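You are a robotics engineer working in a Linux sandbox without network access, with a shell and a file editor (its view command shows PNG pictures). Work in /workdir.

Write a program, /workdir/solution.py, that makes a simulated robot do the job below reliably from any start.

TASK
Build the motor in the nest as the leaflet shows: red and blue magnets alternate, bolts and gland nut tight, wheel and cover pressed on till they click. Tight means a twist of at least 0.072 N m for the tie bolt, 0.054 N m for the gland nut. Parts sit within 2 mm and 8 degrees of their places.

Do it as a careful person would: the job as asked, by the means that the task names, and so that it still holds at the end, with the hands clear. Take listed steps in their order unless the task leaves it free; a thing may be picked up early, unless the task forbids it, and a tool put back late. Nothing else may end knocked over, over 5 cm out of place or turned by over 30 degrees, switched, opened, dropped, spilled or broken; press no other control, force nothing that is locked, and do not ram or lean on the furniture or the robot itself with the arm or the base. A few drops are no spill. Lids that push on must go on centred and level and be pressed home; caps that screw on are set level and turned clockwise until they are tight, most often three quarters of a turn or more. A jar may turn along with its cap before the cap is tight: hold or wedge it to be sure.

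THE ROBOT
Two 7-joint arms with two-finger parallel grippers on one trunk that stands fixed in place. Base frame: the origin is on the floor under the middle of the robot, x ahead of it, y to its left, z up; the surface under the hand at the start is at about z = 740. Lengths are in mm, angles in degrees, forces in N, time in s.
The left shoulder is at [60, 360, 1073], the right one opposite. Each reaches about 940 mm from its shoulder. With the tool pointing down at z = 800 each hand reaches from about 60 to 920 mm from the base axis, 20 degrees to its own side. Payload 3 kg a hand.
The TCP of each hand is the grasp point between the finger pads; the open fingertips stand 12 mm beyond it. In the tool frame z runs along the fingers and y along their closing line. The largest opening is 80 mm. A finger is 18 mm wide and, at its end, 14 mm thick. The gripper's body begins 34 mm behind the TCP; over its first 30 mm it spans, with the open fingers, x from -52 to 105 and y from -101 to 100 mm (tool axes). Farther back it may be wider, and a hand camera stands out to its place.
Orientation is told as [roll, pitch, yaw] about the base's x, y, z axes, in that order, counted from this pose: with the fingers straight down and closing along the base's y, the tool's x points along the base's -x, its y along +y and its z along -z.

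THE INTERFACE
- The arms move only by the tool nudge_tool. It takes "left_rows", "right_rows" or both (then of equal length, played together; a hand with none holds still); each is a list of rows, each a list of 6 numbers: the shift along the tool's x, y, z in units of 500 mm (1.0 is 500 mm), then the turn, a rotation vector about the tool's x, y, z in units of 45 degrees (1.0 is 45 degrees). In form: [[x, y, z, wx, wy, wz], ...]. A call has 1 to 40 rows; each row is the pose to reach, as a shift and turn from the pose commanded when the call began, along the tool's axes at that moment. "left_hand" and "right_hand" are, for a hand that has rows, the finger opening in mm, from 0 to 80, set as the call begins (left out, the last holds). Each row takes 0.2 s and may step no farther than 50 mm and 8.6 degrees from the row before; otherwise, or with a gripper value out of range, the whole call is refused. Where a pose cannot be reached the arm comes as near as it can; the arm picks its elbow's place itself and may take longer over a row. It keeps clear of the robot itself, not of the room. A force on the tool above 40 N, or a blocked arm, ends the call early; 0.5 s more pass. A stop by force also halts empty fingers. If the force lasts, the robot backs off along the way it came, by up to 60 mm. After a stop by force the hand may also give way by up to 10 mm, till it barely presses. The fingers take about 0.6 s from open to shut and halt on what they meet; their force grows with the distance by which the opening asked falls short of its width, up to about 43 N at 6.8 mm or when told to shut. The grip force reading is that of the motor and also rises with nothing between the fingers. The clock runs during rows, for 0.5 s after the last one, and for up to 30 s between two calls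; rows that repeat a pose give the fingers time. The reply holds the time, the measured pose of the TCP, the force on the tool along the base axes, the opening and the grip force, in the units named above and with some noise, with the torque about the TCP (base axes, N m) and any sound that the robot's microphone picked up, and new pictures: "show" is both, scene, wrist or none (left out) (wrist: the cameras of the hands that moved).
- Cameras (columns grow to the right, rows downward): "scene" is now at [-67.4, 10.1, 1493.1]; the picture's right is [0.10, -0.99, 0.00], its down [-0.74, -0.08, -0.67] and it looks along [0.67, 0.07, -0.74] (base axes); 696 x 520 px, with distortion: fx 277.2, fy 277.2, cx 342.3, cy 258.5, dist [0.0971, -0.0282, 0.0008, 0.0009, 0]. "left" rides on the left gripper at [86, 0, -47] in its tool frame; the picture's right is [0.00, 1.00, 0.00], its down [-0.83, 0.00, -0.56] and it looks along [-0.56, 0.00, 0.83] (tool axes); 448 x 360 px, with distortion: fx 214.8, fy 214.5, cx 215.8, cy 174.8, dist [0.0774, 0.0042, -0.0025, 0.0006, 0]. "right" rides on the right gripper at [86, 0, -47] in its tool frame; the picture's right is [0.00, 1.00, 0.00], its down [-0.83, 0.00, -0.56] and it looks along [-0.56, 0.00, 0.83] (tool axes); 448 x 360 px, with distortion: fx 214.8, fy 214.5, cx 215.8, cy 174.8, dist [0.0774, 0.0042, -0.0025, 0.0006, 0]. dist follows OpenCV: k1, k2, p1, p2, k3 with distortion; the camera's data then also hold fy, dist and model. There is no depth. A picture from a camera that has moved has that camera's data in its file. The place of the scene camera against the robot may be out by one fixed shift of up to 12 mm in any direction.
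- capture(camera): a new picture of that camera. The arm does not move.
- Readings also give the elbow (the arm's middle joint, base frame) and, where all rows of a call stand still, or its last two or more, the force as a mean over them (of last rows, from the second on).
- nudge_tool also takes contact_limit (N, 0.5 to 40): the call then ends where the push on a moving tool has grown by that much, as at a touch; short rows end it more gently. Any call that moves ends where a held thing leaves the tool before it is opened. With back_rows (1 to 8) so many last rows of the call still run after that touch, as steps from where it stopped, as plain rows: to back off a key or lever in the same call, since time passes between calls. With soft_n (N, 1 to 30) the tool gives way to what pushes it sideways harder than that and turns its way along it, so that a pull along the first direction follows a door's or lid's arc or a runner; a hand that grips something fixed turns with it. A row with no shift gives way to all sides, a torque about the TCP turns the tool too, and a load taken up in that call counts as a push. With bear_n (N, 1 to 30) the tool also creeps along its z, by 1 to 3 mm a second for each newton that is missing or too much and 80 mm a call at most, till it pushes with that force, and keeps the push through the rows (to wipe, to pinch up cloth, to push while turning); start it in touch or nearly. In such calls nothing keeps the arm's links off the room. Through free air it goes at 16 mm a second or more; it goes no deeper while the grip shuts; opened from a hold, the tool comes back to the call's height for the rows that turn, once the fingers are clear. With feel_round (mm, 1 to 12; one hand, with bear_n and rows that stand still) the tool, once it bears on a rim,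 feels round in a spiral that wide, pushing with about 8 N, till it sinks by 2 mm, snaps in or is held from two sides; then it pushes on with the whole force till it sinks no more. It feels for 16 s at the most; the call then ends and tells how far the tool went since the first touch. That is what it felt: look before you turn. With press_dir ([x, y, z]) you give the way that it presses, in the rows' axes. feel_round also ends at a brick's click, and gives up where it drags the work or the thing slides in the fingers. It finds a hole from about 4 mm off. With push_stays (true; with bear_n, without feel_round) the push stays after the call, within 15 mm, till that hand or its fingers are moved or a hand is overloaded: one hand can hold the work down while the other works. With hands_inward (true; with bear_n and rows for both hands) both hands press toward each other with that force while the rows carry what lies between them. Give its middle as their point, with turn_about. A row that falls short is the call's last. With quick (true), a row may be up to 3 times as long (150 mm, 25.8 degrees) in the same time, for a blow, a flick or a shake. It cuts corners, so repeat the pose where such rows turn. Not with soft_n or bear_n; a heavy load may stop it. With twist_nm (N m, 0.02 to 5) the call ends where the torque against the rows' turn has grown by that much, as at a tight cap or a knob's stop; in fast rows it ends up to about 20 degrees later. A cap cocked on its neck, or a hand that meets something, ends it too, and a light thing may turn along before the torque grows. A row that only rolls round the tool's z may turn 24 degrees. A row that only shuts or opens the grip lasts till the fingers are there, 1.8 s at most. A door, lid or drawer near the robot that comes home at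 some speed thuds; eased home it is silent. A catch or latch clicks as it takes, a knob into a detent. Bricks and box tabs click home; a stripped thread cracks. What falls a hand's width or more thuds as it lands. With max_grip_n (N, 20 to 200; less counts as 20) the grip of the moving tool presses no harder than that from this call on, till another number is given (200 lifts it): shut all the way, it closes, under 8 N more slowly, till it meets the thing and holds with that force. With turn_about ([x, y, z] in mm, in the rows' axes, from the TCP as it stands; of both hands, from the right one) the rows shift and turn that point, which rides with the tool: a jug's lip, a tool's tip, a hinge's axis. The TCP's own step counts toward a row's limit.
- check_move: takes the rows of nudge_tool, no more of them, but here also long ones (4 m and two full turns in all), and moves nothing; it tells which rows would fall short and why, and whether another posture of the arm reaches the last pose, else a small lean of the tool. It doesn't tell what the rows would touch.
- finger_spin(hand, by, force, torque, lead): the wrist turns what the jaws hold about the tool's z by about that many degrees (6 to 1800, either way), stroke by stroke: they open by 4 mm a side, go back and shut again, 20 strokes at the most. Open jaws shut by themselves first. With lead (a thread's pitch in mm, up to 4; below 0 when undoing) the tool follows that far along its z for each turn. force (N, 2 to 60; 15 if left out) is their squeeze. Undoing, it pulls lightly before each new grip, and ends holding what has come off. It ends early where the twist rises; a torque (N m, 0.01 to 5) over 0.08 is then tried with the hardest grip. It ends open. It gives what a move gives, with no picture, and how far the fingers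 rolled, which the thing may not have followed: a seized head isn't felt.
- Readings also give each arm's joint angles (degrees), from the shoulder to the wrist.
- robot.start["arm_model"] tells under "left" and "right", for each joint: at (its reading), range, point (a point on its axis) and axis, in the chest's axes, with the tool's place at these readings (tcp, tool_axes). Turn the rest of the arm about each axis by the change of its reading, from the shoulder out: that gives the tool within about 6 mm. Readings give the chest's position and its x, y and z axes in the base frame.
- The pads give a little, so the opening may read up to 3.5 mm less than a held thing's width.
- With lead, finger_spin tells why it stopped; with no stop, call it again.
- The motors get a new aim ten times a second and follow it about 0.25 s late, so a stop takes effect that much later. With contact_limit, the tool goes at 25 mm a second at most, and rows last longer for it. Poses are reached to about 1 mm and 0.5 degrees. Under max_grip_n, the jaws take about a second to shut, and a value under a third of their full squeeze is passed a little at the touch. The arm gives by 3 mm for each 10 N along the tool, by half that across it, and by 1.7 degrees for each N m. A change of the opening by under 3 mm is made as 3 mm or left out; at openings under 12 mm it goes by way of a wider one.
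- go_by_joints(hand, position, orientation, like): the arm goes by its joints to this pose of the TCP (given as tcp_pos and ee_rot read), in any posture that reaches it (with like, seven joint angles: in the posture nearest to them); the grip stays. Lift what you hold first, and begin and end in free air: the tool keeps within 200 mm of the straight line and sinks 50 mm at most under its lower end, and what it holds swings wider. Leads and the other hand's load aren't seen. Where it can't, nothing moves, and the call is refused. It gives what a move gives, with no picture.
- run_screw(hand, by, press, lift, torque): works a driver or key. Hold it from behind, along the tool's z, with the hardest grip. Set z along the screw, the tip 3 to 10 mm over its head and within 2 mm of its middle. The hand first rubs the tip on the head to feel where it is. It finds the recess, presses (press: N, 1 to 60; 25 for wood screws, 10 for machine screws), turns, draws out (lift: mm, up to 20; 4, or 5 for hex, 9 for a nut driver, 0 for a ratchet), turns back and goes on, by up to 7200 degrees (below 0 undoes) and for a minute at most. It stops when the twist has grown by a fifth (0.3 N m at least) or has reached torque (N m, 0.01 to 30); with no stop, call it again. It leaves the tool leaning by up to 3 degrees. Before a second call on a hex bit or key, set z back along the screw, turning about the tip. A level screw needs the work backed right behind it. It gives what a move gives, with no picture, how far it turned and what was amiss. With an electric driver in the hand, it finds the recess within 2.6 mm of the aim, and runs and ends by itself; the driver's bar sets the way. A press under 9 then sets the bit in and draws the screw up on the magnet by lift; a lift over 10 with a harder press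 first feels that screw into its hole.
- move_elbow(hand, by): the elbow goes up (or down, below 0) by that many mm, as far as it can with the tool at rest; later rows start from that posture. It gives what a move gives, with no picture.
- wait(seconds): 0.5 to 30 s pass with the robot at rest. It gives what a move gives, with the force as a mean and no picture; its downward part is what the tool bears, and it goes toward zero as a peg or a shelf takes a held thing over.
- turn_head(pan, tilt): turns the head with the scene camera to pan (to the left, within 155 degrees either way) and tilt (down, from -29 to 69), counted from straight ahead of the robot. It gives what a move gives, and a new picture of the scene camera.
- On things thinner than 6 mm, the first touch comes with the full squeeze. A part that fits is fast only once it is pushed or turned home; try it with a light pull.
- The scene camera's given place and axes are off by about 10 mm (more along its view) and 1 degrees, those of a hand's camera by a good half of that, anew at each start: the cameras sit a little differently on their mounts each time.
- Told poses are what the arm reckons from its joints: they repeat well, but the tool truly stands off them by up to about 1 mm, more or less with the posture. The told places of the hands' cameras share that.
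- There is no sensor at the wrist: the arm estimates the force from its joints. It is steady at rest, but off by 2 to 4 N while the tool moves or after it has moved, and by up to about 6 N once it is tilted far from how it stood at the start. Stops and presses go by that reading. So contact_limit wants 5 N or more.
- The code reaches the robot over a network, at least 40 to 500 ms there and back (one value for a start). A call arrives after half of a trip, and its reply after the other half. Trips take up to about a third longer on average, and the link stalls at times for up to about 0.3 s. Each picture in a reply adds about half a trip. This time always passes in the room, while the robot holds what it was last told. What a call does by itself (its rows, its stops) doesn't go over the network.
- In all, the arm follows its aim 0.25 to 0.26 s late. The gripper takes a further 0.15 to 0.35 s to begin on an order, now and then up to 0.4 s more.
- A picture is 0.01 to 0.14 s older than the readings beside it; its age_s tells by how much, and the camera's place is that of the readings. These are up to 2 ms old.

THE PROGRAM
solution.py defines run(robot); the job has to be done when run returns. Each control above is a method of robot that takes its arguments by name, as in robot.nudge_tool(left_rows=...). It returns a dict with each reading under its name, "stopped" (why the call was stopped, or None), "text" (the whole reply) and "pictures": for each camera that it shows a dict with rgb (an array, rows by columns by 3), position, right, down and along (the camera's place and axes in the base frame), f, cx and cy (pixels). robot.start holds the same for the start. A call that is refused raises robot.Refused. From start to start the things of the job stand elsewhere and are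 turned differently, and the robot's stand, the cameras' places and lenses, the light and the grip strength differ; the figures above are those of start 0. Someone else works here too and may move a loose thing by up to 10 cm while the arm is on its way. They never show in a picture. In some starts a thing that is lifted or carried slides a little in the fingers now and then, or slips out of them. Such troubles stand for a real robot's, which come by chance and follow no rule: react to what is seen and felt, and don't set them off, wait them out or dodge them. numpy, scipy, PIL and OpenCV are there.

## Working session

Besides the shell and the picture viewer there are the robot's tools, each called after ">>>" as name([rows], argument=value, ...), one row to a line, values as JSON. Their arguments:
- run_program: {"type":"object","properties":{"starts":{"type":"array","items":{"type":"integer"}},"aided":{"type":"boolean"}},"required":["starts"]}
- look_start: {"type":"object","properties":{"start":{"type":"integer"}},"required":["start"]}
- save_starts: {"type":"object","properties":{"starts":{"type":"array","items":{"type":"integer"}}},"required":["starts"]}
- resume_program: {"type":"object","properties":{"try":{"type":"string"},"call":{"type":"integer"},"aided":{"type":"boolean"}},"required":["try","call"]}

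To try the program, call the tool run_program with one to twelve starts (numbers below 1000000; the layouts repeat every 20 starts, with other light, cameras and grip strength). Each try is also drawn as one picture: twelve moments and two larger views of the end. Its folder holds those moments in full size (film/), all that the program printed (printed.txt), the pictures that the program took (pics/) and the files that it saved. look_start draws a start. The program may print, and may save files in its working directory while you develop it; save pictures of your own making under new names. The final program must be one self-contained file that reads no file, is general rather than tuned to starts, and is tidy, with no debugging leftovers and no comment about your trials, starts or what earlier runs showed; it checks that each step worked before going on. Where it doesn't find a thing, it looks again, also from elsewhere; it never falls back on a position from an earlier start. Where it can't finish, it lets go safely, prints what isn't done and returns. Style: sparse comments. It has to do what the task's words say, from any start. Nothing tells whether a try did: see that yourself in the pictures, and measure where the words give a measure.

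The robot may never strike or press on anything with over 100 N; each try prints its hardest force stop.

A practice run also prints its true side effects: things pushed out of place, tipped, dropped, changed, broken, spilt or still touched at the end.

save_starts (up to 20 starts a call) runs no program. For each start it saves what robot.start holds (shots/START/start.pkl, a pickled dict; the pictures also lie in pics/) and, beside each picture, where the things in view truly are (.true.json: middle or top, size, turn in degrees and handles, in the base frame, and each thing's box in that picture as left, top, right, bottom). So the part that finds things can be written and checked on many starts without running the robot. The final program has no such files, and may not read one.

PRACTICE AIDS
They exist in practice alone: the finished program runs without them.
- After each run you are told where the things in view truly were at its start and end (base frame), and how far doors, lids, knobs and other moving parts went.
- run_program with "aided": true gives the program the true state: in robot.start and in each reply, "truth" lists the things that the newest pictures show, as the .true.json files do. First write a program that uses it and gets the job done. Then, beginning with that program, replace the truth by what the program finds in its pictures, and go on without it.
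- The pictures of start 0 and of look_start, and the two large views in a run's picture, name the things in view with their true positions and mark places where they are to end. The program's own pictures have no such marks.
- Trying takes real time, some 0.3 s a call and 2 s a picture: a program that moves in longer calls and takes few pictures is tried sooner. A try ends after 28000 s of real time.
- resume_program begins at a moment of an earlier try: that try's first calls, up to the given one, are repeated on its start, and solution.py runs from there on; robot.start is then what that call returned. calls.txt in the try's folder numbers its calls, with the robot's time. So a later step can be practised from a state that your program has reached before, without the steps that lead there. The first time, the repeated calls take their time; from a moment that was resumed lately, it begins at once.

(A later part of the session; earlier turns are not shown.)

>>> run_program(starts=[504,505,506,507,508,509,510,511,513,517,519,523], aided=false)

```text
start 504: the program ran to its end; ended at 1450 s after 391 calls; force stops 0; side effects: none; picture: runs/053_start504/film.png
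truly, at the start (base frame, mm): front flange middle [514.0, 90.0, 747.0], turned -45.0 degrees; wound stator middle [621.0, -22.0, 766.0], turned -8.0 degrees; rear shield middle [905.0, 293.0, 752.0], turned 80.0 degrees; slotted rotor middle [582.0, 313.0, 797.0], turned -66.0 degrees; sealed bearing middle [800.0, 161.0, 761.0], turned -90.0 degrees; sealed bearing middle [800.0, 219.0, 761.0], turned -90.0 degrees; balance ring middle [800.0, 277.0, 761.0], turned -90.0 degrees; preload washer middle [800.0, 335.0, 758.0], turned -90.0 degrees; red magnet middle [670.0, -166.0, 759.0], turned -90.0 degrees; blue magnet middle [670.0, -238.0, 759.0], turned -90.0 degrees; red magnet middle [670.0, -202.0, 759.0], turned -90.0 degrees; blue magnet middle [670.0, -274.0, 759.0], turned -90.0 degrees; hall board middle [685.0, -360.0, 761.0], turned -90.0 degrees; tie bolt middle [825.0, -141.0, 779.0], turned -90.0 degrees; tie bolt middle [825.0, -177.0, 779.0], turned -90.0 degrees; tie bolt middle [825.0, -213.0, 779.0], turned -90.0 degrees
truly, at the end (base frame, mm): front flange middle [720.0, -50.0, 784.0], turned -90.0 degrees; wound stator middle [717.0, -50.0, 814.0], turned -91.0 degrees; rear shield middle [720.0, -50.0, 849.0], turned 88.0 degrees; tie bolt middle [743.0, -27.0, 819.0], turned 145.0 degrees; tie bolt middle [696.0, -27.0, 819.0], turned 93.0 degrees; tie bolt middle [696.0, -74.0, 819.0], turned 145.0 degrees; tie bolt middle [743.0, -74.0, 819.0], turned 122.0 degrees; encoder wheel middle [720.0, -50.0, 864.0], turned 28.0 degrees; encoder cover middle [720.0, -50.0, 866.0], turned -141.0 degrees; gland nut middle [720.0, -50.0, 885.0], turned -106.0 degrees
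truly, parts that move: electric cross screwdriver shaft turns from 0 (shut) to 360 (open) degrees: 0 at the start, -6651.3 to 0 on the way, -6651.3 at the end; way bar (green end pushed in: it drives in; red: o slides from -5 (shut) to 5 (open) mm: 5 at the start, 5 to 5 on the way, 5 at the end
the motor is built

start 505: the program ran to its end; ended at 1622 s after 449 calls; force stops 0; side effects: none; picture: runs/053_start505/film.png
truly, at the start (base frame, mm): front flange middle [793.0, 25.0, 747.0], turned -1.0 degrees; wound stator middle [638.0, 310.0, 766.0], turned 174.0 degrees; rear shield middle [871.0, 302.0, 752.0], turned 138.0 degrees; slotted rotor middle [692.0, 395.0, 797.0], turned -175.0 degrees; sealed bearing middle [750.0, 211.0, 761.0], turned -90.0 degrees; sealed bearing middle [750.0, 269.0, 761.0], turned -90.0 degrees; balance ring middle [750.0, 327.0, 761.0], turned -90.0 degrees; preload washer middle [750.0, 385.0, 758.0], turned -90.0 degrees; red magnet middle [620.0, -116.0, 759.0], turned -90.0 degrees; blue magnet middle [620.0, -188.0, 759.0], turned -90.0 degrees; red magnet middle [620.0, -152.0, 759.0], turned -90.0 degrees; blue magnet middle [620.0, -224.0, 759.0], turned -90.0 degrees; hall board middle [635.0, -310.0, 761.0], turned -90.0 degrees; tie bolt middle [775.0, -91.0, 779.0], turned -90.0 degrees; tie bolt middle [775.0, -127.0, 779.0], turned -90.0 degrees; tie bolt middle [775.0, -163.0, 779.0], turned -90.0 degrees
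truly, at the end (base frame, mm): front flange middle [670.0, 0.0, 784.0], turned 0.0 degrees; wound stator middle [668.0, 0.0, 814.0], turned -91.0 degrees; rear shield middle [670.0, 0.0, 849.0], turned 179.0 degrees; tie bolt middle [647.0, 23.0, 819.0], turned 103.0 degrees; tie bolt middle [646.0, -24.0, 819.0], turned 129.0 degrees; tie bolt middle [693.0, -24.0, 819.0], turned 136.0 degrees; encoder cover middle [670.0, 0.0, 866.0], turned -49.0 degrees; gland nut middle [670.0, 0.0, 885.0], turned 111.0 degrees
truly, parts that move: way bar (green end pushed in: it drives in; red: o slides from -5 (shut) to 5 (open) mm: 5 at the start, 5 to 5 on the way, 5 at the end; electric cross screwdriver shaft turns from 0 (shut) to 360 (open) degrees: 0 at the start, 0 to 0 on the way, 0 at the end
the stator slipped out of the left hand
the cover slipped out of the right hand
the cover slipped out of the right hand
the motor is built

start 506: the program ran to its end; ended at 1382 s after 400 calls; force stops 0; side effects: none; picture: runs/053_start506/film.png
truly, at the start (base frame, mm): front flange middle [732.0, 419.0, 747.0], turned -8.0 degrees; wound stator middle [521.0, 296.0, 766.0], turned 133.0 degrees; rear shield middle [365.0, 402.0, 752.0], turned -51.0 degrees; slotted rotor middle [814.0, 367.0, 797.0], turned -44.0 degrees; sealed bearing middle [650.0, 261.0, 761.0], turned -90.0 degrees; sealed bearing middle [650.0, 319.0, 761.0], turned -90.0 degrees; balance ring middle [650.0, 377.0, 761.0], turned -90.0 degrees; preload washer middle [650.0, 436.0, 758.0], turned -77.0 degrees; red magnet middle [520.0, -66.0, 759.0], turned -90.0 degrees; blue magnet middle [520.0, -138.0, 759.0], turned -90.0 degrees; red magnet middle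 [520.0, -102.0, 759.0], turned -90.0 degrees; blue magnet middle [520.0, -174.0, 759.0], turned -90.0 degrees; hall board middle [535.0, -260.0, 761.0], turned -90.0 degrees; tie bolt middle [675.0, -41.0, 779.0], turned -90.0 degrees; tie bolt middle [675.0, -77.0, 779.0], turned -90.0 degrees; tie bolt middle [675.0, -113.0, 779.0], turned -90.0 degrees
truly, at the end (base frame, mm): front flange middle [570.0, 49.0, 784.0], turned 0.0 degrees; wound stator middle [568.0, 50.0, 814.0], turned -90.0 degrees; rear shield middle [570.0, 50.0, 849.0], turned -90.0 degrees; tie bolt middle [593.0, 73.0, 819.0], turned 151.0 degrees; tie bolt middle [546.0, 73.0, 819.0], turned 100.0 degrees; tie bolt middle [546.0, 26.0, 819.0], turned 148.0 degrees; tie bolt middle [593.0, 26.0, 819.0], turned -133.0 degrees; encoder cover middle [570.0, 50.0, 866.0], turned 154.0 degrees; gland nut middle [570.0, 50.0, 885.0], turned -168.0 degrees; electric cross screwdriver middle [672.0, -257.0, 899.0], turned -90.0 degrees; cross screwdriver middle [670.0, -344.0, 841.0], turned -90.0 degrees; way bar (green end pushed in: it drives in; red: o middle [666.0, -257.0, 849.0], slid to 5.0 (shut -5.0, open 5.0); electric cross screwdriver shaft middle [670.0, -257.0, 795.0], turned to -6561.9 degrees (shut 0.0, open 360.0)
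truly, parts that move: way bar (green end pushed in: it drives in; red: o slides from -5 (shut) to 5 (open) mm: 5 at the start, 5 to 5 on the way, 5 at the end; electric cross screwdriver shaft turns from 0 (shut) to 360 (open) degrees: -6561.9 at the start, -6561.9 to -6561.9 on the way, -6561.9 at the end
the motor is built

start 507: the program ran to its end; ended at 1357 s after 388 calls; force stops 0; side effects: none; picture: runs/053_start507/film.png
truly, at the start (base frame, mm): front flange middle [728.0, 173.0, 747.0], turned -111.0 degrees; wound stator middle [447.0, -13.0, 766.0], turned -12.0 degrees; rear shield middle [718.0, 383.0, 752.0], turned 88.0 degrees; slotted rotor middle [682.0, 14.0, 797.0], turned 161.0 degrees; sealed bearing middle [650.0, 211.0, 761.0], turned -90.0 degrees; sealed bearing middle [650.0, 269.0, 761.0], turned -90.0 degrees; balance ring middle [650.0, 327.0, 761.0], turned -90.0 degrees; preload washer middle [650.0, 385.0, 758.0], turned -90.0 degrees; red magnet middle [520.0, -116.0, 759.0], turned -90.0 degrees; blue magnet middle [520.0, -188.0, 759.0], turned -90.0 degrees; red magnet middle [520.0, -152.0, 759.0], turned -90.0 degrees; blue magnet middle [520.0, -224.0, 759.0], turned -90.0 degrees; hall board middle [535.0, -310.0, 761.0], turned -90.0 degrees; tie bolt middle [675.0, -91.0, 779.0], turned -90.0 degrees; tie bolt middle [675.0, -127.0, 779.0], turned -90.0 degrees; tie bolt middle [675.0, -163.0, 779.0], turned -90.0 degrees
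truly, at the end (base frame, mm): front flange middle [570.0, 0.0, 784.0], turned -90.0 degrees; wound stator middle [567.0, 0.0, 814.0], turned -90.0 degrees; rear shield middle [570.0, 0.0, 849.0], turned 89.0 degrees; slotted rotor middle [570.0, 0.0, 809.0], turned 178.0 degrees; preload washer middle [570.0, -1.0, 846.0], turned -135.0 degrees; hall board middle [569.0, -1.0, 858.0], turned -91.0 degrees; tie bolt middle [593.0, 23.0, 819.0], turned 61.0 degrees; tie bolt middle [546.0, 23.0, 819.0], turned 55.0 degrees; tie bolt middle [546.0, -24.0, 819.0], turned 141.0 degrees; tie bolt middle [593.0, -24.0, 819.0], turned 138.0 degrees; encoder wheel middle [570.0, 0.0, 864.0], turned -101.0 degrees; encoder cover middle [570.0, 0.0, 866.0], turned -172.0 degrees; gland nut middle [570.0, 0.0, 885.0], turned 141.0 degrees; electric cross screwdriver middle [672.0, -306.0, 899.0], turned -90.0 degrees; cross screwdriver middle [670.0, -394.0, 841.0], turned -90.0 degrees; way bar (green end pushed in: it drives in; red: o middle [666.0, -307.0, 849.0], slid to 5.0 (shut -5.0, open 5.0)
truly, parts that move: way bar (green end pushed in: it drives in; red: o slides from -5 (shut) to 5 (open) mm: 5 at the start, 5 to 5 on the way, 5 at the end; electric cross screwdriver shaft turns from 0 (shut) to 360 (open) degrees: 0 at the start, 0 to 0 on the way, 0 at the end
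the stator is not where it was
the motor is built

start 508: the program ran to its end; ended at 1244 s after 363 calls; force stops 1, the hardest at 40 N; side effects: none; picture: runs/053_start508/film.png
truly, at the start (base frame, mm): front flange middle [571.0, 22.0, 747.0], turned 102.0 degrees; wound stator middle [483.0, 374.0, 766.0], turned 86.0 degrees; rear shield middle [633.0, 241.0, 752.0], turned -130.0 degrees; slotted rotor middle [847.0, 305.0, 797.0], turned -102.0 degrees; sealed bearing middle [750.0, 261.0, 761.0], turned -90.0 degrees; sealed bearing middle [750.0, 319.0, 761.0], turned -90.0 degrees; balance ring middle [750.0, 377.0, 761.0], turned -90.0 degrees; preload washer middle [750.0, 435.0, 758.0], turned -90.0 degrees; red magnet middle [620.0, -66.0, 759.0], turned -90.0 degrees; blue magnet middle [620.0, -138.0, 759.0], turned -90.0 degrees; red magnet middle [620.0, -102.0, 759.0], turned -90.0 degrees; blue magnet middle [620.0, -174.0, 759.0], turned -90.0 degrees; hall board middle [635.0, -260.0, 761.0], turned -90.0 degrees; tie bolt middle [775.0, -41.0, 779.0], turned -90.0 degrees; tie bolt middle [775.0, -77.0, 779.0], turned -90.0 degrees; tie bolt middle [775.0, -113.0, 779.0], turned -90.0 degrees
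truly, at the end (base frame, mm): front flange middle [670.0, 50.0, 784.0], turned 90.0 degrees; wound stator middle [668.0, 50.0, 814.0], turned -90.0 degrees; rear shield middle [670.0, 50.0, 849.0], turned -89.0 degrees; tie bolt middle [694.0, 73.0, 819.0], turned 77.0 degrees; tie bolt middle [647.0, 73.0, 819.0], turned 56.0 degrees; tie bolt middle [647.0, 26.0, 819.0], turned 136.0 degrees; tie bolt middle [694.0, 26.0, 819.0], turned 127.0 degrees; encoder cover middle [670.0, 50.0, 866.0], turned -40.0 degrees; gland nut middle [670.0, 50.0, 885.0], turned -94.0 degrees
truly, parts that move: way bar (green end pushed in: it drives in; red: o slides from -5 (shut) to 5 (open) mm: 5 at the start, 5 to 5 on the way, 5 at the end
the motor is built

start 509: the program ran to its end; ended at 1394 s after 416 calls; force stops 0; side effects: none; picture: runs/053_start509/film.png
truly, at the start (base frame, mm): front flange middle [432.0, 396.0, 747.0], turned 0.0 degrees; wound stator middle [493.0, 283.0, 766.0], turned 150.0 degrees; rear shield middle [595.0, 463.0, 752.0], turned -99.0 degrees; slotted rotor middle [455.0, 85.0, 797.0], turned -26.0 degrees; sealed bearing middle [700.0, 311.0, 761.0], turned -90.0 degrees; sealed bearing middle [700.0, 368.0, 761.0], turned -88.0 degrees; balance ring middle [700.0, 427.0, 761.0], turned -90.0 degrees; preload washer middle [700.0, 485.0, 758.0], turned -90.0 degrees; red magnet middle [570.0, -16.0, 759.0], turned -90.0 degrees; blue magnet middle [570.0, -88.0, 759.0], turned -90.0 degrees; red magnet middle [570.0, -52.0, 759.0], turned -90.0 degrees; blue magnet middle [570.0, -124.0, 759.0], turned -90.0 degrees; hall board middle [585.0, -210.0, 761.0], turned -90.0 degrees; tie bolt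 middle [725.0, 9.0, 779.0], turned -90.0 degrees; tie bolt middle [725.0, -27.0, 779.0], turned -90.0 degrees; tie bolt middle [725.0, -63.0, 779.0], turned -90.0 degrees
truly, at the end (base frame, mm): front flange middle [620.0, 100.0, 784.0], turned -1.0 degrees; wound stator middle [617.0, 99.0, 814.0], turned -91.0 degrees; rear shield middle [620.0, 100.0, 849.0], turned -91.0 degrees; tie bolt middle [644.0, 123.0, 819.0], turned -139.0 degrees; tie bolt middle [597.0, 124.0, 819.0], turned 83.0 degrees; tie bolt middle [596.0, 77.0, 819.0], turned 142.0 degrees; tie bolt middle [643.0, 76.0, 819.0], turned 130.0 degrees; encoder cover middle [620.0, 100.0, 866.0], turned 9.0 degrees; gland nut middle [620.0, 100.0, 885.0], turned -117.0 degrees; cross screwdriver middle [720.0, -294.0, 841.0], turned -90.0 degrees; electric cross screwdriver middle [720.0, -207.0, 899.0], turned -90.0 degrees
truly, parts that move: way bar (green end pushed in: it drives in; red: o slides from -5 (shut) to 5 (open) mm: 5 at the start, 5 to 5 on the way, 5 at the end; electric cross screwdriver shaft turns from 0 (shut) to 360 (open) degrees: 0 at the start, 0 to 0 on the way, 0 at the end
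the motor is built

start 510: the program ran to its end; ended at 1202 s after 328 calls; force stops 0; side effects: none; picture: runs/053_start510/film.png
truly, at the start (base frame, mm): front flange middle [641.0, 559.0, 747.0], turned 171.0 degrees; wound stator middle [880.0, 458.0, 766.0], turned 60.0 degrees; rear shield middle [852.0, 562.0, 752.0], turned -166.0 degrees; slotted rotor middle [830.0, 76.0, 797.0], turned -34.0 degrees; sealed bearing middle [750.0, 311.0, 761.0], turned -90.0 degrees; sealed bearing middle [750.0, 369.0, 761.0], turned -90.0 degrees; balance ring middle [750.0, 427.0, 761.0], turned -90.0 degrees; preload washer middle [750.0, 485.0, 758.0], turned -90.0 degrees; red magnet middle [620.0, -16.0, 759.0], turned -90.0 degrees; blue magnet middle [620.0, -88.0, 759.0], turned -90.0 degrees; red magnet middle [620.0, -52.0, 759.0], turned -90.0 degrees; blue magnet middle [620.0, -124.0, 759.0], turned -90.0 degrees; hall board middle [635.0, -210.0, 761.0], turned -90.0 degrees; tie bolt middle [775.0, 9.0, 779.0], turned -90.0 degrees; tie bolt middle [775.0, -27.0, 779.0], turned -90.0 degrees; tie bolt middle [775.0, -63.0, 779.0], turned -90.0 degrees
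truly, at the end (base frame, mm): front flange middle [670.0, 99.0, 784.0], turned -180.0 degrees; wound stator middle [667.0, 99.0, 814.0], turned -91.0 degrees; rear shield middle [669.0, 99.0, 849.0], turned 178.0 degrees; slotted rotor middle [669.0, 99.0, 809.0], turned -1.0 degrees; preload washer middle [669.0, 99.0, 846.0], turned -130.0 degrees; hall board middle [635.0, -210.0, 761.0], turned -90.0 degrees; tie bolt middle [700.0, 129.0, 819.0], turned 24.0 degrees; encoder wheel middle [825.0, -136.0, 745.0], turned 84.0 degrees; encoder cover middle [661.0, -358.0, 756.0], turned -36.0 degrees; gland nut middle [651.0, 223.0, 748.0], turned 133.0 degrees
truly, parts that move: way bar (green end pushed in: it drives in; red: o slides from -5 (shut) to 5 (open) mm: 5 at the start, 5 to 5 on the way, 5 at the end; electric cross screwdriver shaft turns from 0 (shut) to 360 (open) degrees: 0 at the start, 0 to 0 on the way, 0 at the end
the stator is not where it was
the bolt 1 does not sit in its place
no hand can get at the bolt 1
no hand can get at the bolt 1
no hand can get at the bolt 1
no hand can get at the bolt 1
no hand can get at the bolt 1
no hand can get at the bolt 1
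no hand can get at the bolt 1
not done: bolt 1 fitted, bolt 2 fitted, bolt 3 fitted, bolt 4 fitted, bolt 1 tightened, bolt 2 tightened, bolt 3 tightened, bolt 4 tightened, driver put back, hall board fitted, wheel pressed on, cover pressed on, gland nut screwed on

start 511: the program ran to its end; ended at 1541 s after 465 calls; force stops 1, the hardest at 40 N; side effects: none; picture: runs/053_start511/film.png
truly, at the start (base frame, mm): front flange middle [570.0, 337.0, 747.0], turned -144.0 degrees; wound stator middle [521.0, 110.0, 766.0], turned -104.0 degrees; rear shield middle [447.0, 473.0, 752.0], turned 45.0 degrees; slotted rotor middle [819.0, 342.0, 797.0], turned 142.0 degrees; sealed bearing middle [750.0, 361.0, 761.0], turned -90.0 degrees; sealed bearing middle [750.0, 419.0, 761.0], turned -90.0 degrees; balance ring middle [750.0, 477.0, 761.0], turned -90.0 degrees; preload washer middle [750.0, 535.0, 758.0], turned -90.0 degrees; red magnet middle [620.0, 34.0, 759.0], turned -90.0 degrees; blue magnet middle [620.0, -38.0, 759.0], turned -90.0 degrees; red magnet middle [620.0, -2.0, 759.0], turned -90.0 degrees; blue magnet middle [620.0, -74.0, 759.0], turned -90.0 degrees; hall board middle [635.0, -160.0, 761.0], turned -90.0 degrees; tie bolt middle [775.0, 59.0, 779.0], turned -90.0 degrees; tie bolt middle [775.0, 23.0, 779.0], turned -90.0 degrees; tie bolt middle [775.0, -13.0, 779.0], turned -90.0 degrees
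truly, at the end (base frame, mm): front flange middle [670.0, 150.0, 784.0], turned -180.0 degrees; wound stator middle [667.0, 150.0, 814.0], turned -89.0 degrees; rear shield middle [669.0, 150.0, 849.0], turned 1.0 degrees; tie bolt middle [693.0, 173.0, 819.0], turned -113.0 degrees; tie bolt middle [646.0, 173.0, 819.0], turned 99.0 degrees; tie bolt middle [647.0, 126.0, 819.0], turned 163.0 degrees; tie bolt middle [694.0, 126.0, 819.0], turned 179.0 degrees; encoder cover middle [669.0, 150.0, 866.0], turned -88.0 degrees; gland nut middle [669.0, 150.0, 885.0], turned 148.0 degrees
truly, parts that move: way bar (green end pushed in: it drives in; red: o slides from -5 (shut) to 5 (open) mm: 5 at the start, 5 to 5 on the way, 5 at the end; electric cross screwdriver shaft turns from 0 (shut) to 360 (open) degrees: 0 at the start, 0 to 0 on the way, 0 at the end
the front bearing slipped out of the left hand
the washer slipped out of the left hand
the washer slipped out of the left hand
the washer was not gripped well
the motor is built

start 513: the program ran to its end; ended at 1318 s after 400 calls; force stops 0; side effects: none; picture: runs/053_start513/film.png
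truly, at the start (base frame, mm): front flange middle [522.0, 256.0, 747.0], turned 145.0 degrees; wound stator middle [797.0, 451.0, 766.0], turned -37.0 degrees; rear shield middle [581.0, 368.0, 752.0], turned -123.0 degrees; slotted rotor middle [477.0, 159.0, 797.0], turned -33.0 degrees; sealed bearing middle [700.0, 311.0, 761.0], turned -90.0 degrees; sealed bearing middle [700.0, 369.0, 761.0], turned -90.0 degrees; balance ring middle [700.0, 427.0, 761.0], turned -90.0 degrees; preload washer middle [700.0, 485.0, 758.0], turned -90.0 degrees; red magnet middle [570.0, -16.0, 759.0], turned -90.0 degrees; blue magnet middle [570.0, -88.0, 759.0], turned -90.0 degrees; red magnet middle [570.0, -52.0, 759.0], turned -90.0 degrees; blue magnet middle [570.0, -124.0, 759.0], turned -90.0 degrees; hall board middle [585.0, -210.0, 761.0], turned -90.0 degrees; tie bolt middle [725.0, 9.0, 779.0], turned -90.0 degrees; tie bolt middle [725.0, -27.0, 779.0], turned -90.0 degrees; tie bolt middle [725.0, -63.0, 779.0], turned -90.0 degrees
truly, at the end (base frame, mm): front flange middle [620.0, 100.0, 784.0], turned 179.0 degrees; wound stator middle [618.0, 100.0, 814.0], turned -91.0 degrees; rear shield middle [620.0, 100.0, 849.0], turned -91.0 degrees; tie bolt middle [644.0, 123.0, 819.0], turned -126.0 degrees; tie bolt middle [597.0, 124.0, 819.0], turned 117.0 degrees; tie bolt middle [596.0, 77.0, 819.0], turned 125.0 degrees; tie bolt middle [643.0, 76.0, 819.0], turned 117.0 degrees; encoder cover middle [620.0, 100.0, 866.0], turned -128.0 degrees; gland nut middle [620.0, 100.0, 885.0], turned 44.0 degrees; cross screwdriver middle [720.0, -294.0, 841.0], turned -90.0 degrees; electric cross screwdriver middle [722.0, -206.0, 899.0], turned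 -90.0 degrees
truly, parts that move: electric cross screwdriver shaft turns from 0 (shut) to 360 (open) degrees: 0 at the start, 0 to 0 on the way, 0 at the end; way bar (green end pushed in: it drives in; red: o slides from -5 (shut) to 5 (open) mm: 5 at the start, 5 to 5 on the way, 5 at the end
the stator is not where it was
the motor is built

start 517: the program ran to its end; ended at 1346 s after 352 calls; force stops 0; side effects: none; picture: runs/053_start517/film.png
truly, at the start (base frame, mm): front flange middle [599.0, 475.0, 747.0], turned 33.0 degrees; wound stator middle [578.0, 301.0, 766.0], turned -71.0 degrees; rear shield middle [519.0, 179.0, 752.0], turned 71.0 degrees; slotted rotor middle [765.0, 254.0, 797.0], turned -22.0 degrees; sealed bearing middle [700.0, 361.0, 761.0], turned -90.0 degrees; sealed bearing middle [700.0, 419.0, 761.0], turned -90.0 degrees; balance ring middle [700.0, 477.0, 761.0], turned -90.0 degrees; preload washer middle [700.0, 535.0, 758.0], turned -90.0 degrees; red magnet middle [570.0, 34.0, 759.0], turned -90.0 degrees; blue magnet middle [570.0, -38.0, 759.0], turned -90.0 degrees; red magnet middle [570.0, -2.0, 759.0], turned -90.0 degrees; blue magnet middle [570.0, -74.0, 759.0], turned -90.0 degrees; hall board middle [585.0, -160.0, 761.0], turned -90.0 degrees; tie bolt middle [725.0, 59.0, 779.0], turned -90.0 degrees; tie bolt middle [725.0, 23.0, 779.0], turned -90.0 degrees; tie bolt middle [725.0, -13.0, 779.0], turned -90.0 degrees
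truly, at the end (base frame, mm): front flange middle [620.0, 150.0, 784.0], turned -1.0 degrees; wound stator middle [618.0, 150.0, 814.0], turned -90.0 degrees; rear shield middle [620.0, 150.0, 849.0], turned 90.0 degrees; tie bolt middle [644.0, 173.0, 819.0], turned -110.0 degrees; tie bolt middle [597.0, 173.0, 819.0], turned 108.0 degrees; tie bolt middle [596.0, 127.0, 819.0], turned 30.0 degrees; tie bolt middle [643.0, 126.0, 819.0], turned 141.0 degrees; encoder cover middle [620.0, 150.0, 866.0], turned -48.0 degrees; gland nut middle [620.0, 150.0, 885.0], turned 48.0 degrees; cross screwdriver middle [720.0, -244.0, 841.0], turned -90.0 degrees
truly, parts that move: way bar (green end pushed in: it drives in; red: o slides from -5 (shut) to 5 (open) mm: 5 at the start, 5 to 5 on the way, 5 at the end
the motor is built

start 519: the program ran to its end; ended at 1220 s after 361 calls; force stops 0; side effects: none; picture: runs/053_start519/film.png
truly, at the start (base frame, mm): front flange middle [848.0, 358.0, 747.0], turned 18.0 degrees; wound stator middle [444.0, -18.0, 766.0], turned 124.0 degrees; rear shield middle [767.0, 180.0, 752.0], turned -5.0 degrees; slotted rotor middle [726.0, 14.0, 797.0], turned 109.0 degrees; sealed bearing middle [700.0, 211.0, 761.0], turned -90.0 degrees; sealed bearing middle [700.0, 269.0, 761.0], turned -90.0 degrees; balance ring middle [700.0, 327.0, 761.0], turned -90.0 degrees; preload washer middle [700.0, 385.0, 758.0], turned -90.0 degrees; red magnet middle [570.0, -116.0, 759.0], turned -90.0 degrees; blue magnet middle [570.0, -188.0, 759.0], turned -90.0 degrees; red magnet middle [570.0, -152.0, 759.0], turned -90.0 degrees; blue magnet middle [570.0, -224.0, 759.0], turned -90.0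 degrees; hall board middle [585.0, -310.0, 761.0], turned -90.0 degrees; tie bolt middle [725.0, -91.0, 779.0], turned -90.0 degrees; tie bolt middle [725.0, -127.0, 779.0], turned -90.0 degrees; tie bolt middle [725.0, -163.0, 779.0], turned -90.0 degrees
truly, at the end (base frame, mm): front flange middle [620.0, 0.0, 784.0], turned 0.0 degrees; wound stator middle [618.0, 0.0, 814.0], turned -91.0 degrees; rear shield middle [619.0, 0.0, 849.0], turned 0.0 degrees; tie bolt middle [644.0, 23.0, 819.0], turned 74.0 degrees; tie bolt middle [597.0, 23.0, 819.0], turned 97.0 degrees; tie bolt middle [596.0, -24.0, 819.0], turned 143.0 degrees; tie bolt middle [643.0, -24.0, 819.0], turned -57.0 degrees; encoder wheel middle [620.0, 0.0, 864.0], turned -54.0 degrees; encoder cover middle [619.0, 0.0, 866.0], turned 95.0 degrees; gland nut middle [619.0, 0.0, 885.0], turned 27.0 degrees; electric cross screwdriver middle [722.0, -308.0, 899.0], turned -90.0 degrees; cross screwdriver middle [720.0, -394.0, 841.0], turned -90.0 degrees; way bar (green end pushed in: it drives in; red: o middle [716.0, -307.0, 849.0], slid to 5.0 (shut -5.0, open 5.0)
truly, parts that move: way bar (green end pushed in: it drives in; red: o slides from -5 (shut) to 5 (open) mm: 5 at the start, 5 to 5 on the way, 5 at the end; electric cross screwdriver shaft turns from 0 (shut) to 360 (open) degrees: -6575.6 at the start, -6575.6 to -6575.6 on the way, -6575.6 at the end
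the motor is built

start 523: the program ran to its end; ended at 1306 s after 381 calls; force stops 0; side effects: none; picture: runs/053_start523/film.png
truly, at the start (base frame, mm): front flange middle [745.0, 54.0, 747.0], turned -174.0 degrees; wound stator middle [770.0, 483.0, 766.0], turned 69.0 degrees; rear shield middle [493.0, 400.0, 752.0], turned 144.0 degrees; slotted rotor middle [565.0, 24.0, 803.0], turned -96.0 degrees; sealed bearing middle [700.0, 211.0, 761.0], turned -90.0 degrees; sealed bearing middle [700.0, 269.0, 761.0], turned -90.0 degrees; balance ring middle [700.0, 327.0, 761.0], turned -90.0 degrees; preload washer middle [701.0, 384.0, 758.0], turned -90.0 degrees; red magnet middle [570.0, -116.0, 759.0], turned -90.0 degrees; blue magnet middle [570.0, -188.0, 759.0], turned -90.0 degrees; red magnet middle [570.0, -152.0, 759.0], turned -90.0 degrees; blue magnet middle [570.0, -224.0, 759.0], turned -90.0 degrees; hall board middle [585.0, -310.0, 761.0], turned -90.0 degrees; tie bolt middle [725.0, -91.0, 779.0], turned -90.0 degrees; tie bolt middle [725.0, -127.0, 779.0], turned -90.0 degrees; tie bolt middle [725.0, -163.0, 779.0], turned -90.0 degrees
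truly, at the end (base frame, mm): front flange middle [620.0, 0.0, 784.0], turned 180.0 degrees; wound stator middle [618.0, 0.0, 814.0], turned -91.0 degrees; rear shield middle [620.0, 0.0, 849.0], turned 90.0 degrees; slotted rotor middle [620.0, 0.0, 809.0], turned -90.0 degrees; preload washer middle [620.0, 0.0, 846.0], turned -125.0 degrees; hall board middle [621.0, 0.0, 858.0], turned -90.0 degrees; tie bolt middle [644.0, 23.0, 819.0], turned 65.0 degrees; tie bolt middle [597.0, 23.0, 819.0], turned 113.0 degrees; tie bolt middle [597.0, -24.0, 819.0], turned 139.0 degrees; tie bolt middle [644.0, -24.0, 819.0], turned 126.0 degrees; encoder wheel middle [620.0, 0.0, 864.0], turned -148.0 degrees; encoder cover middle [620.0, 0.0, 866.0], turned 105.0 degrees; gland nut middle [620.0, 0.0, 885.0], turned 144.0 degrees; electric cross screwdriver middle [722.0, -306.0, 899.0], turned -90.0 degrees; cross screwdriver middle [720.0, -394.0, 841.0], turned -90.0 degrees; way bar (green end pushed in: it drives in; red: o middle [716.0, -307.0, 849.0], slid to 5.0 (shut -5.0, open 5.0)
truly, parts that move: way bar (green end pushed in: it drives in; red: o slides from -5 (shut) to 5 (open) mm: 5 at the start, 5 to 5 on the way, 5 at the end; electric cross screwdriver shaft turns from 0 (shut) to 360 (open) degrees: 0 at the start, 0 to 0 on the way, 0 at the end
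the motor is built
```

```bash
cd /workdir/runs/053_start510; cat printed.txt; tail -32 calls.txt | cut -c1-330; ls pics | tail -24
```

```text
the stator is not where it was
the bolt 1 does not sit in its place
no hand can get at the bolt 1
no hand can get at the bolt 1
no hand can get at the bolt 1
no hand can get at the bolt 1
no hand can get at the bolt 1
no hand can get at the bolt 1
no hand can get at the bolt 1
not done: bolt 1 fitted, bolt 2 fitted, bolt 3 fitted, bolt 4 fitted, bolt 1 tightened, bolt 2 tightened, bolt 3 tightened, bolt 4 tightened, driver put back, hall board fitted, wheel pressed on, cover pressed on, gland nut screwed on
297 1051.2 s nudge_tool
298 1055.2 s nudge_tool
299 1057.5 s nudge_tool
300 1062.0 s nudge_tool
301 1066.7 s nudge_tool
302 1071.0 s nudge_tool
303 1075.9 s nudge_tool
304 1079.0 s nudge_tool
305 1083.6 s nudge_tool
306 1087.9 s nudge_tool
307 1100.7 s nudge_tool
308 1104.7 s nudge_tool
309 1107.0 s nudge_tool
310 1111.5 s nudge_tool
311 1116.2 s nudge_tool
312 1120.5 s nudge_tool
313 1125.5 s nudge_tool
314 1128.6 s nudge_tool
315 1133.2 s nudge_tool
316 1137.5 s nudge_tool
317 1150.1 s nudge_tool
318 1154.3 s nudge_tool
319 1156.6 s nudge_tool
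320 1161.1 s nudge_tool
321 1165.8 s nudge_tool
322 1170.1 s nudge_tool
323 1175.1 s nudge_tool
324 1178.1 s nudge_tool
325 1182.8 s nudge_tool
326 1187.0 s nudge_tool
327 1196.9 s nudge_tool
328 1201.7 s go_by_joints
366_left.json
366_left.png
367_left.json
367_left.png
369_left.json
369_left.png
370_left.json
370_left.png
371_left.json
371_left.png
374_left.json
374_left.png
375_left.json
375_left.png
376_left.json
376_left.png
377_left.json
377_left.png
380_left.json
380_left.png
381_left.json
381_left.png
382_left.json
382_left.png
```

View /workdir/runs/053_start510/film.png

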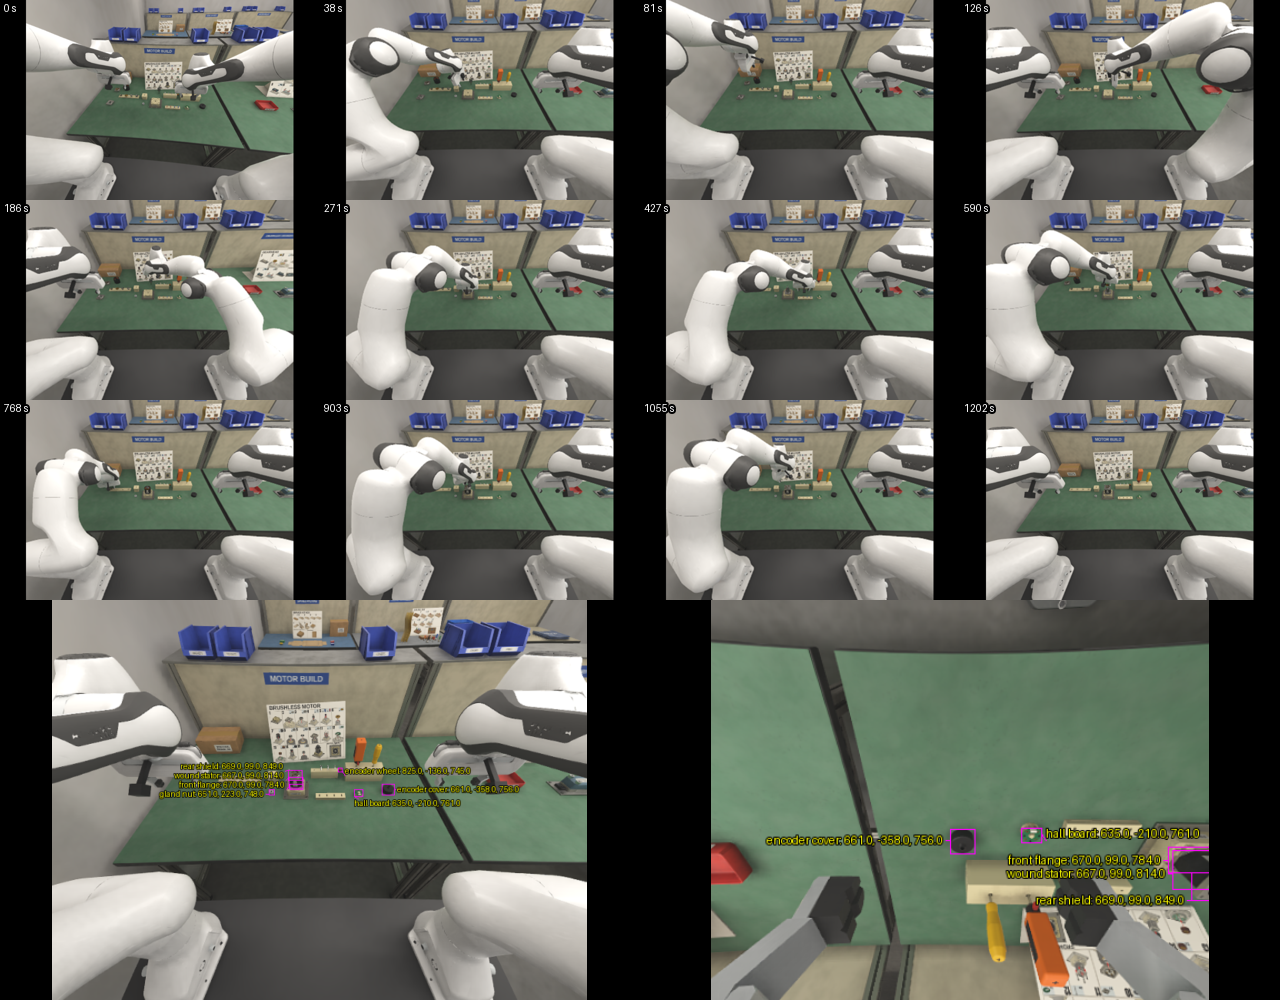

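```bash
cd /workdir/runs/053_start510; ls pics/*.png | tail -72 | tr '\n' ' '; echo; sed -n 235,268p calls.txt | tr '\n' ';'; echo; cat /tmp/chk/strip.py; cat pics/382_left.json; ls
```

```text
pics/227_left.png pics/228_left.png pics/230_left.png pics/232_left.png pics/233_left.png pics/234_left.png pics/235_left.png pics/240_left.png pics/245_left.png pics/246_left.png pics/247_left.png pics/248_left.png pics/252_left.png pics/263_left.png pics/264_left.png pics/265_left.png pics/266_left.png pics/271_left.png pics/281_left.png pics/282_left.png pics/283_left.png pics/284_left.png pics/289_left.png pics/293_left.png pics/294_left.png pics/295_left.png pics/296_left.png pics/301_left.png pics/311_left.png pics/312_left.png pics/319_left.png pics/320_left.png pics/322_left.png pics/323_left.png pics/324_left.png pics/325_left.png pics/328_left.png pics/330_left.png pics/331_left.png pics/332_left.png pics/335_left.png pics/336_left.png pics/337_left.png pics/338_left.png pics/342_left.png pics/343_left.png pics/344_left.png pics/345_left.png pics/347_left.png pics/348_left.png pics/349_left.png pics/353_left.png pics/354_left.png pics/355_left.png pics/356_left.png pics/358_left.png pics/359_left.png pics/360_left.png pics/363_left.png pics/364_left.png pics/366_left.png pics/367_left.png pics/369_left.png pics/370_left.png pics/371_left.png pics/374_left.png pics/375_left.png pics/376_left.png pics/377_left.png pics/380_left.png pics/381_left.png pics/382_left.png 
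235 807.4 s nudge_tool;236 813.1 s nudge_tool;237 815.0 s nudge_tool;238 817.0 s nudge_tool;239 819.2 s nudge_tool;240 826.1 s nudge_tool;241 827.8 s nudge_tool;242 830.3 s nudge_tool;243 832.5 s nudge_tool;244 835.6 s nudge_tool;245 840.2 s nudge_tool;246 846.7 s nudge_tool;247 852.5 s nudge_tool;248 854.4 s nudge_tool;249 857.1 s nudge_tool;250 859.3 s nudge_tool;251 865.8 s nudge_tool;252 867.5 s nudge_tool;253 868.8 s nudge_tool;254 870.2 s nudge_tool;255 871.5 s nudge_tool;256 873.2 s nudge_tool;257 875.0 s nudge_tool;258 886.0 s nudge_tool;259 887.8 s nudge_tool;260 890.5 s nudge_tool;261 893.5 s nudge_tool;262 897.3 s nudge_tool;263 899.2 s nudge_tool;264 901.6 s nudge_tool;265 903.3 s nudge_tool;266 904.9 s nudge_tool;267 907.1 s nudge_tool;268 909.8 s nudge_tool;
import sys,glob
from PIL import Image, ImageDraw
d,a,b=sys.argv[1],int(sys.argv[2]),int(sys.argv[3])
cols=int(sys.argv[4]) if len(sys.argv)>4 else 6
fs=[f for f in sorted(glob.glob(f'/workdir/runs/{d}/pics/*.png')) if a<=int(f.split('/')[-1][:3])<=b]
w,h=1500//cols,1500//cols*360//448
W=Image.new('RGB',(w*cols,h*((len(fs)+cols-1)//cols)))
for i,f in enumerate(fs):
    im=Image.open(f).convert('RGB').rotate(180).resize((w,h)); ImageDraw.Draw(im).text((3,3),f.split('/')[-1],fill=(255,255,0)); W.paste(im,(i%cols*w,i//cols*h))
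W.save(sys.argv[5] if len(sys.argv)>5 else '/tmp/a.png'); print(len(fs))
{"position": [758.8, 119.6, 981.5], "right": [-0.1711, -0.9853, -0.0012], "down": [-0.8135, 0.1406, 0.5643], "along": [-0.5558, 0.0976, -0.8256], "f": 214.8, "cx": 215.8, "cy": 174.8, "fy": 214.5, "dist": [0.0774, 0.0042, -0.0025, 0.0006, 0], "model": "radial", "age_s": 0.021}calls.txt
film
film.png
pics
printed.txt
solution.py
```

```bash
cd /workdir; cat dev/v7_hands.py
```

```text
# ---------------------------------------------------------------- taking things

class Hands(Planner):
    def study(self, arm, part, T):
        """Looks at the part from beside the pose T; false if it has turned out to lie otherwise than was thought."""
        before = part.pose
        self.send_home(self.other(arm))
        view = self.look(arm, self.viewpoint(arm, self.face(part), self.sideways(arm, T), 115, 22, part), 80)
        if not self.confirm(part, [view], 7):
            part.lost = True
            raise Trouble(f"the {part.name} is not where it was")
        if part.home is not None and part.plug and part.oriented:
            self.orient(part, [view])
        moved = untwist(inv(before) @ part.pose)
        return view if np.linalg.norm(moved[:3]) < 3.5 and np.linalg.norm(moved[3:]) < 8 else None

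    def pick(self, part, plan):
        """Looks from the side and from just above, then grips the part; false if the plan has to be made anew."""
        arm, part.pose = plan.arm, plan.pose
        side_view = self.study(arm, part, plan.pose @ plan.grasp)
        if side_view is None:
            return False
        T = part.pose @ plan.grasp
        clear = self.rise(spread([T], fingers(round(plan.opening)).skin(5)), 10, 9)[0]
        view = self.look(arm, arm.drawn_in(shifted(T, z=max(clear, 12)), 0), min(80, plan.opening + 16))
        if not (self.confirm(part, [view], 3, keep=True) and self.confirm(part, [side_view, view], 3)):
            part.lost = True
            raise Trouble(f"the {part.name} is not where it was")
        if abs(tilt_of(part.pose) - 90) < 10:
            part.pose = shifted(part.pose, z=min(0, apply(plan.pose, part.shape.middle)[2] - part.middle[2]))
        T = part.pose @ plan.grasp
        way = unit(UP - T[2, 1] * T[:3, 1])
        arm.move(shifted(T, *way * (arm.target[2, 3] - T[2, 3])), gap=plan.opening, rest=3)
        self.close_on(part, part.pose, plan)
        return True

    def close_on(self, part, at, plan):
        arm, hold, T = plan.arm, plan.hold, at @ plan.grasp
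        self.missed.append(T)
        for _ in range(2):
            arm.move(T, contact_limit=10, rest=2)
            if np.linalg.norm((arm.tool - T)[:3, 3]) < 2.5 or np.linalg.norm(arm.force) > 8:
                break
        if np.linalg.norm((arm.tool - T)[:3, 3]) > 2.5:
            raise Trouble(f"the fingers were stopped short of the {part.name}")
        shallow = (inv(plan.grasp) @ hold.frame)[2, 3] > 10.5
        for deeper in (0.6, 0.5, 0.5) if shallow else (0, 1.8):
            if deeper:
                arm.move(arm.target @ pose(z=deeper), rest=2)
            off = untwist(inv(T) @ arm.tool)
            stopped = arm.grip(0, rest=4) and arm.move(shifted(arm.target, z=0.5), gap=0, rest=4)
            gap = arm.gap
            if not stopped and max(1.0, hold.width - 4) < gap < hold.width + 2.5:
                arm.part, arm.hold, part.pose = part, hold, None
                arm.grasp = arm.taken = plan.grasp @ twist(off * (1, 0, 1, 0, 1, 0))
                self.missed.pop()
                return
            arm.grip(hold.girth + 8)
            if not (hold.width < gap < hold.girth + 1 or shallow and gap < 1):
                break
        raise Trouble(f"the {part.name} was not gripped well")

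    def let_go(self, arm, at=None):
        part, arm.part = arm.part, None
        part.pose = arm.load if at is None else at
        for _ in range(3):
            if not arm.grip(arm.hold.girth + 7, rest=4):
                break

    def set_aside(self, arm):
        """Sets the held part down, as flat as the hand can lay it, on a free place that either hand can get at."""
        part, now = arm.part, arm.load
        leans = np.array([pose(pitch=p) @ DOWN for p in np.arange(-44, 44.1, 0.5)])
        lowest, middle = (spread(leans @ inv(arm.grasp), points)[..., 2].min(1) for points in (part.shape.points, [part.shape.middle]))
        tips, body = (spread(leans, points)[..., 2].min(1) for points in (fingers(round(arm.hold.girth + 7)).points, HAND_SKIN))
        spares = np.max([0 * lowest, lowest - tips + 0.5, lowest - body + 5], 0)
        flattest = np.argmin(middle - lowest + 2 * spares)
        level, spare = shifted(leans[flattest], z=-lowest[flattest]) @ inv(arm.grasp), spares[flattest]
        level = shifted(level, *-apply(level, part.shape.middle)[:2])
        spots = lattice(420, 20) + (530, self.nest[1, 3], TABLE)
        spots = spots[(spots[:, 0] > 380) & (spots[:, 0] < 720)]
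        room = np.vstack([Shape(Slab(Disc(r), z, z)).skin(20) for r, z in ((min(85, part.shape.radius + 22), 1), (75, 44), (115, 55))])
        spots = spots[self.rise(spots[:, None] + room, 14, 1) <= 0]
        way = np.linalg.norm(spots - now[:3, 3], axis=1) + np.linalg.norm(spots - self.nest[:3, 3], axis=1)
        places = np.array([pose(*spot, yaw) @ level for spot in spots[np.argsort(way)[:25]] for yaw in range(0, 360, 30)])
        T = pose(z=spare) @ places @ arm.grasp
        cost = (np.repeat(np.sort(way)[:25], 12) / 40 + arm.strain(T) + self.crowding(arm, T)
                + 0.02 * np.abs(arm.swing(T) - arm.swing(arm.tool)))
        cost[self.rise(spread(places, part.shape.skin(8)), 12, -1) > 0] = np.inf
        if not np.isfinite(cost.min()):
            raise Trouble(f"there is no room to set the {part.name} down")
        T = T[cost.argmin()]
        self.travel(arm, shifted(T, z=8), rest=1)
        arm.move(shifted(T, z=-1), contact_limit=7, rest=2)
        self.let_go(arm, self.rested(part, places[cost.argmin()]))
        unsteady = spare > 4 or abs(wrap(tilt_of(level), 90)) > 4 or part.slender and abs(level[2, 2]) > 0.5
        part.lost = unsteady or not part.oriented

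    def hand_over(self, arm):
        """The other hand takes the part over in the air, in a hold from which it can go in; false if it cannot."""
        part, other = arm.part, self.other(arm)
        for (grasp, plan), turn in itertools.product(self.meetings(arm, part, arm.grasp, arm.hold)[:60], (50, -50, 0)):
            A, B = plan.pose @ grasp, plan.pose @ plan.grasp
            askance, behind = (B @ pose(z=-110, yaw=yaw) for yaw in (turn * part.slender, 0))
            if (np.isfinite(other.strain(askance)) and self.rise(other.body([askance]), 20, 18, part)[0] <= 0
                    and all(a.posture(T) is not None for a, T in ((arm, A), (other, B), (other, behind), (other, askance)))
                    and hand_gap(A, arm.gap, self.route(other, askance, 80), 80).min() > 25):
                break
        else:
            return False
        arm.grasp = arm.taken = grasp
        self.travel(arm, A, rest=2)
        try:
            views = [self.look(other, askance, 80)]
            other.move(behind, gap=plan.opening)
            other.move(B @ pose(z=-35), step=20, rest=3, show=True)
            views.append(other.view())
            arm.grip(None, rest=1)
            seen = self.sight_held(arm, views)
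            other.move(seen @ plan.grasp @ pose(z=-25), rest=2)
            self.close_on(part, seen, plan)
        except Trouble:
            self.back_away(other)
            raise
        self.let_go(arm)
        part.pose = None
        self.back_away(arm)
        return True

    def back_away(self, arm):
        arm.move(arm.target @ pose(z=-40), step=10)
        arm.move(arm.drawn_in(arm.target @ pose(z=-100)))
        self.send_home(arm)

    def sight_held(self, arm, views):
        """The pose of the part in this hand, as the other hand's views show it."""
        shape, hand = arm.part.shape, hand_at(arm.tool, arm.gap)
        turns = [arm.tool @ pose(pitch=a) @ inv(arm.grasp) for a in range(-12, 13, 4)]
        T = scan(views, shape, turns, lattice(5, 1.0, range(-5, 6)), hand)[0][1]
        fits = [settle(views, shape, P, (1.5, 1.5, 1.5, 2, 2, 2), hand) for P in (arm.load, T)]
        fit = fits[fits[1].score > fits[0].score + 0.04]
        return fit.pose if fit.score > 0.25 else arm.load

    def fetch(self, part):
        """Gets the part into a hand that can put it in, and returns that arm."""
        for _ in range(6):
            if part.lost:
                self.find(part)
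            if not part.oriented:
                part.oriented = self.orient(part, self.look_round(part.middle, 150, 4, part))
            picks = self.picks(part)
            plan = self.direct_plan(part, picks)
            if plan is None or plan.cost > 14:
                picks = self.picks(part, True)
                plan = self.direct_plan(part, picks)
            if plan and part.oriented and plan.cost < max(22, picks[0].cost + 6):
                if self.pick(part, plan):
                    return plan.arm
                continue
            if not picks:
                break
            if part.slender or min(map(tilt_of, self.guises(part))) > 25:
                takeovers = {arm: self.takeovers(self.other(arm), part) for arm in self.arms}
                passing = [p for p in picks if takeovers[p.arm]][:300]
                plan = next((p for p in passing if any(pairings(part, p.grasp, p.hold, takeovers[p.arm]))), picks[0])
                if self.pick(part, plan):
                    arm = self.other(plan.arm) if self.hand_over(plan.arm) else plan.arm
                    if part.oriented and arm is not plan.arm:
                        return arm
                    self.set_aside(arm)
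            elif self.pick(part, picks[0]):
                self.set_aside(picks[0].arm)
        part.lost = part.pose is not None
        raise Trouble(f"no hand can get at the {part.name}")
```

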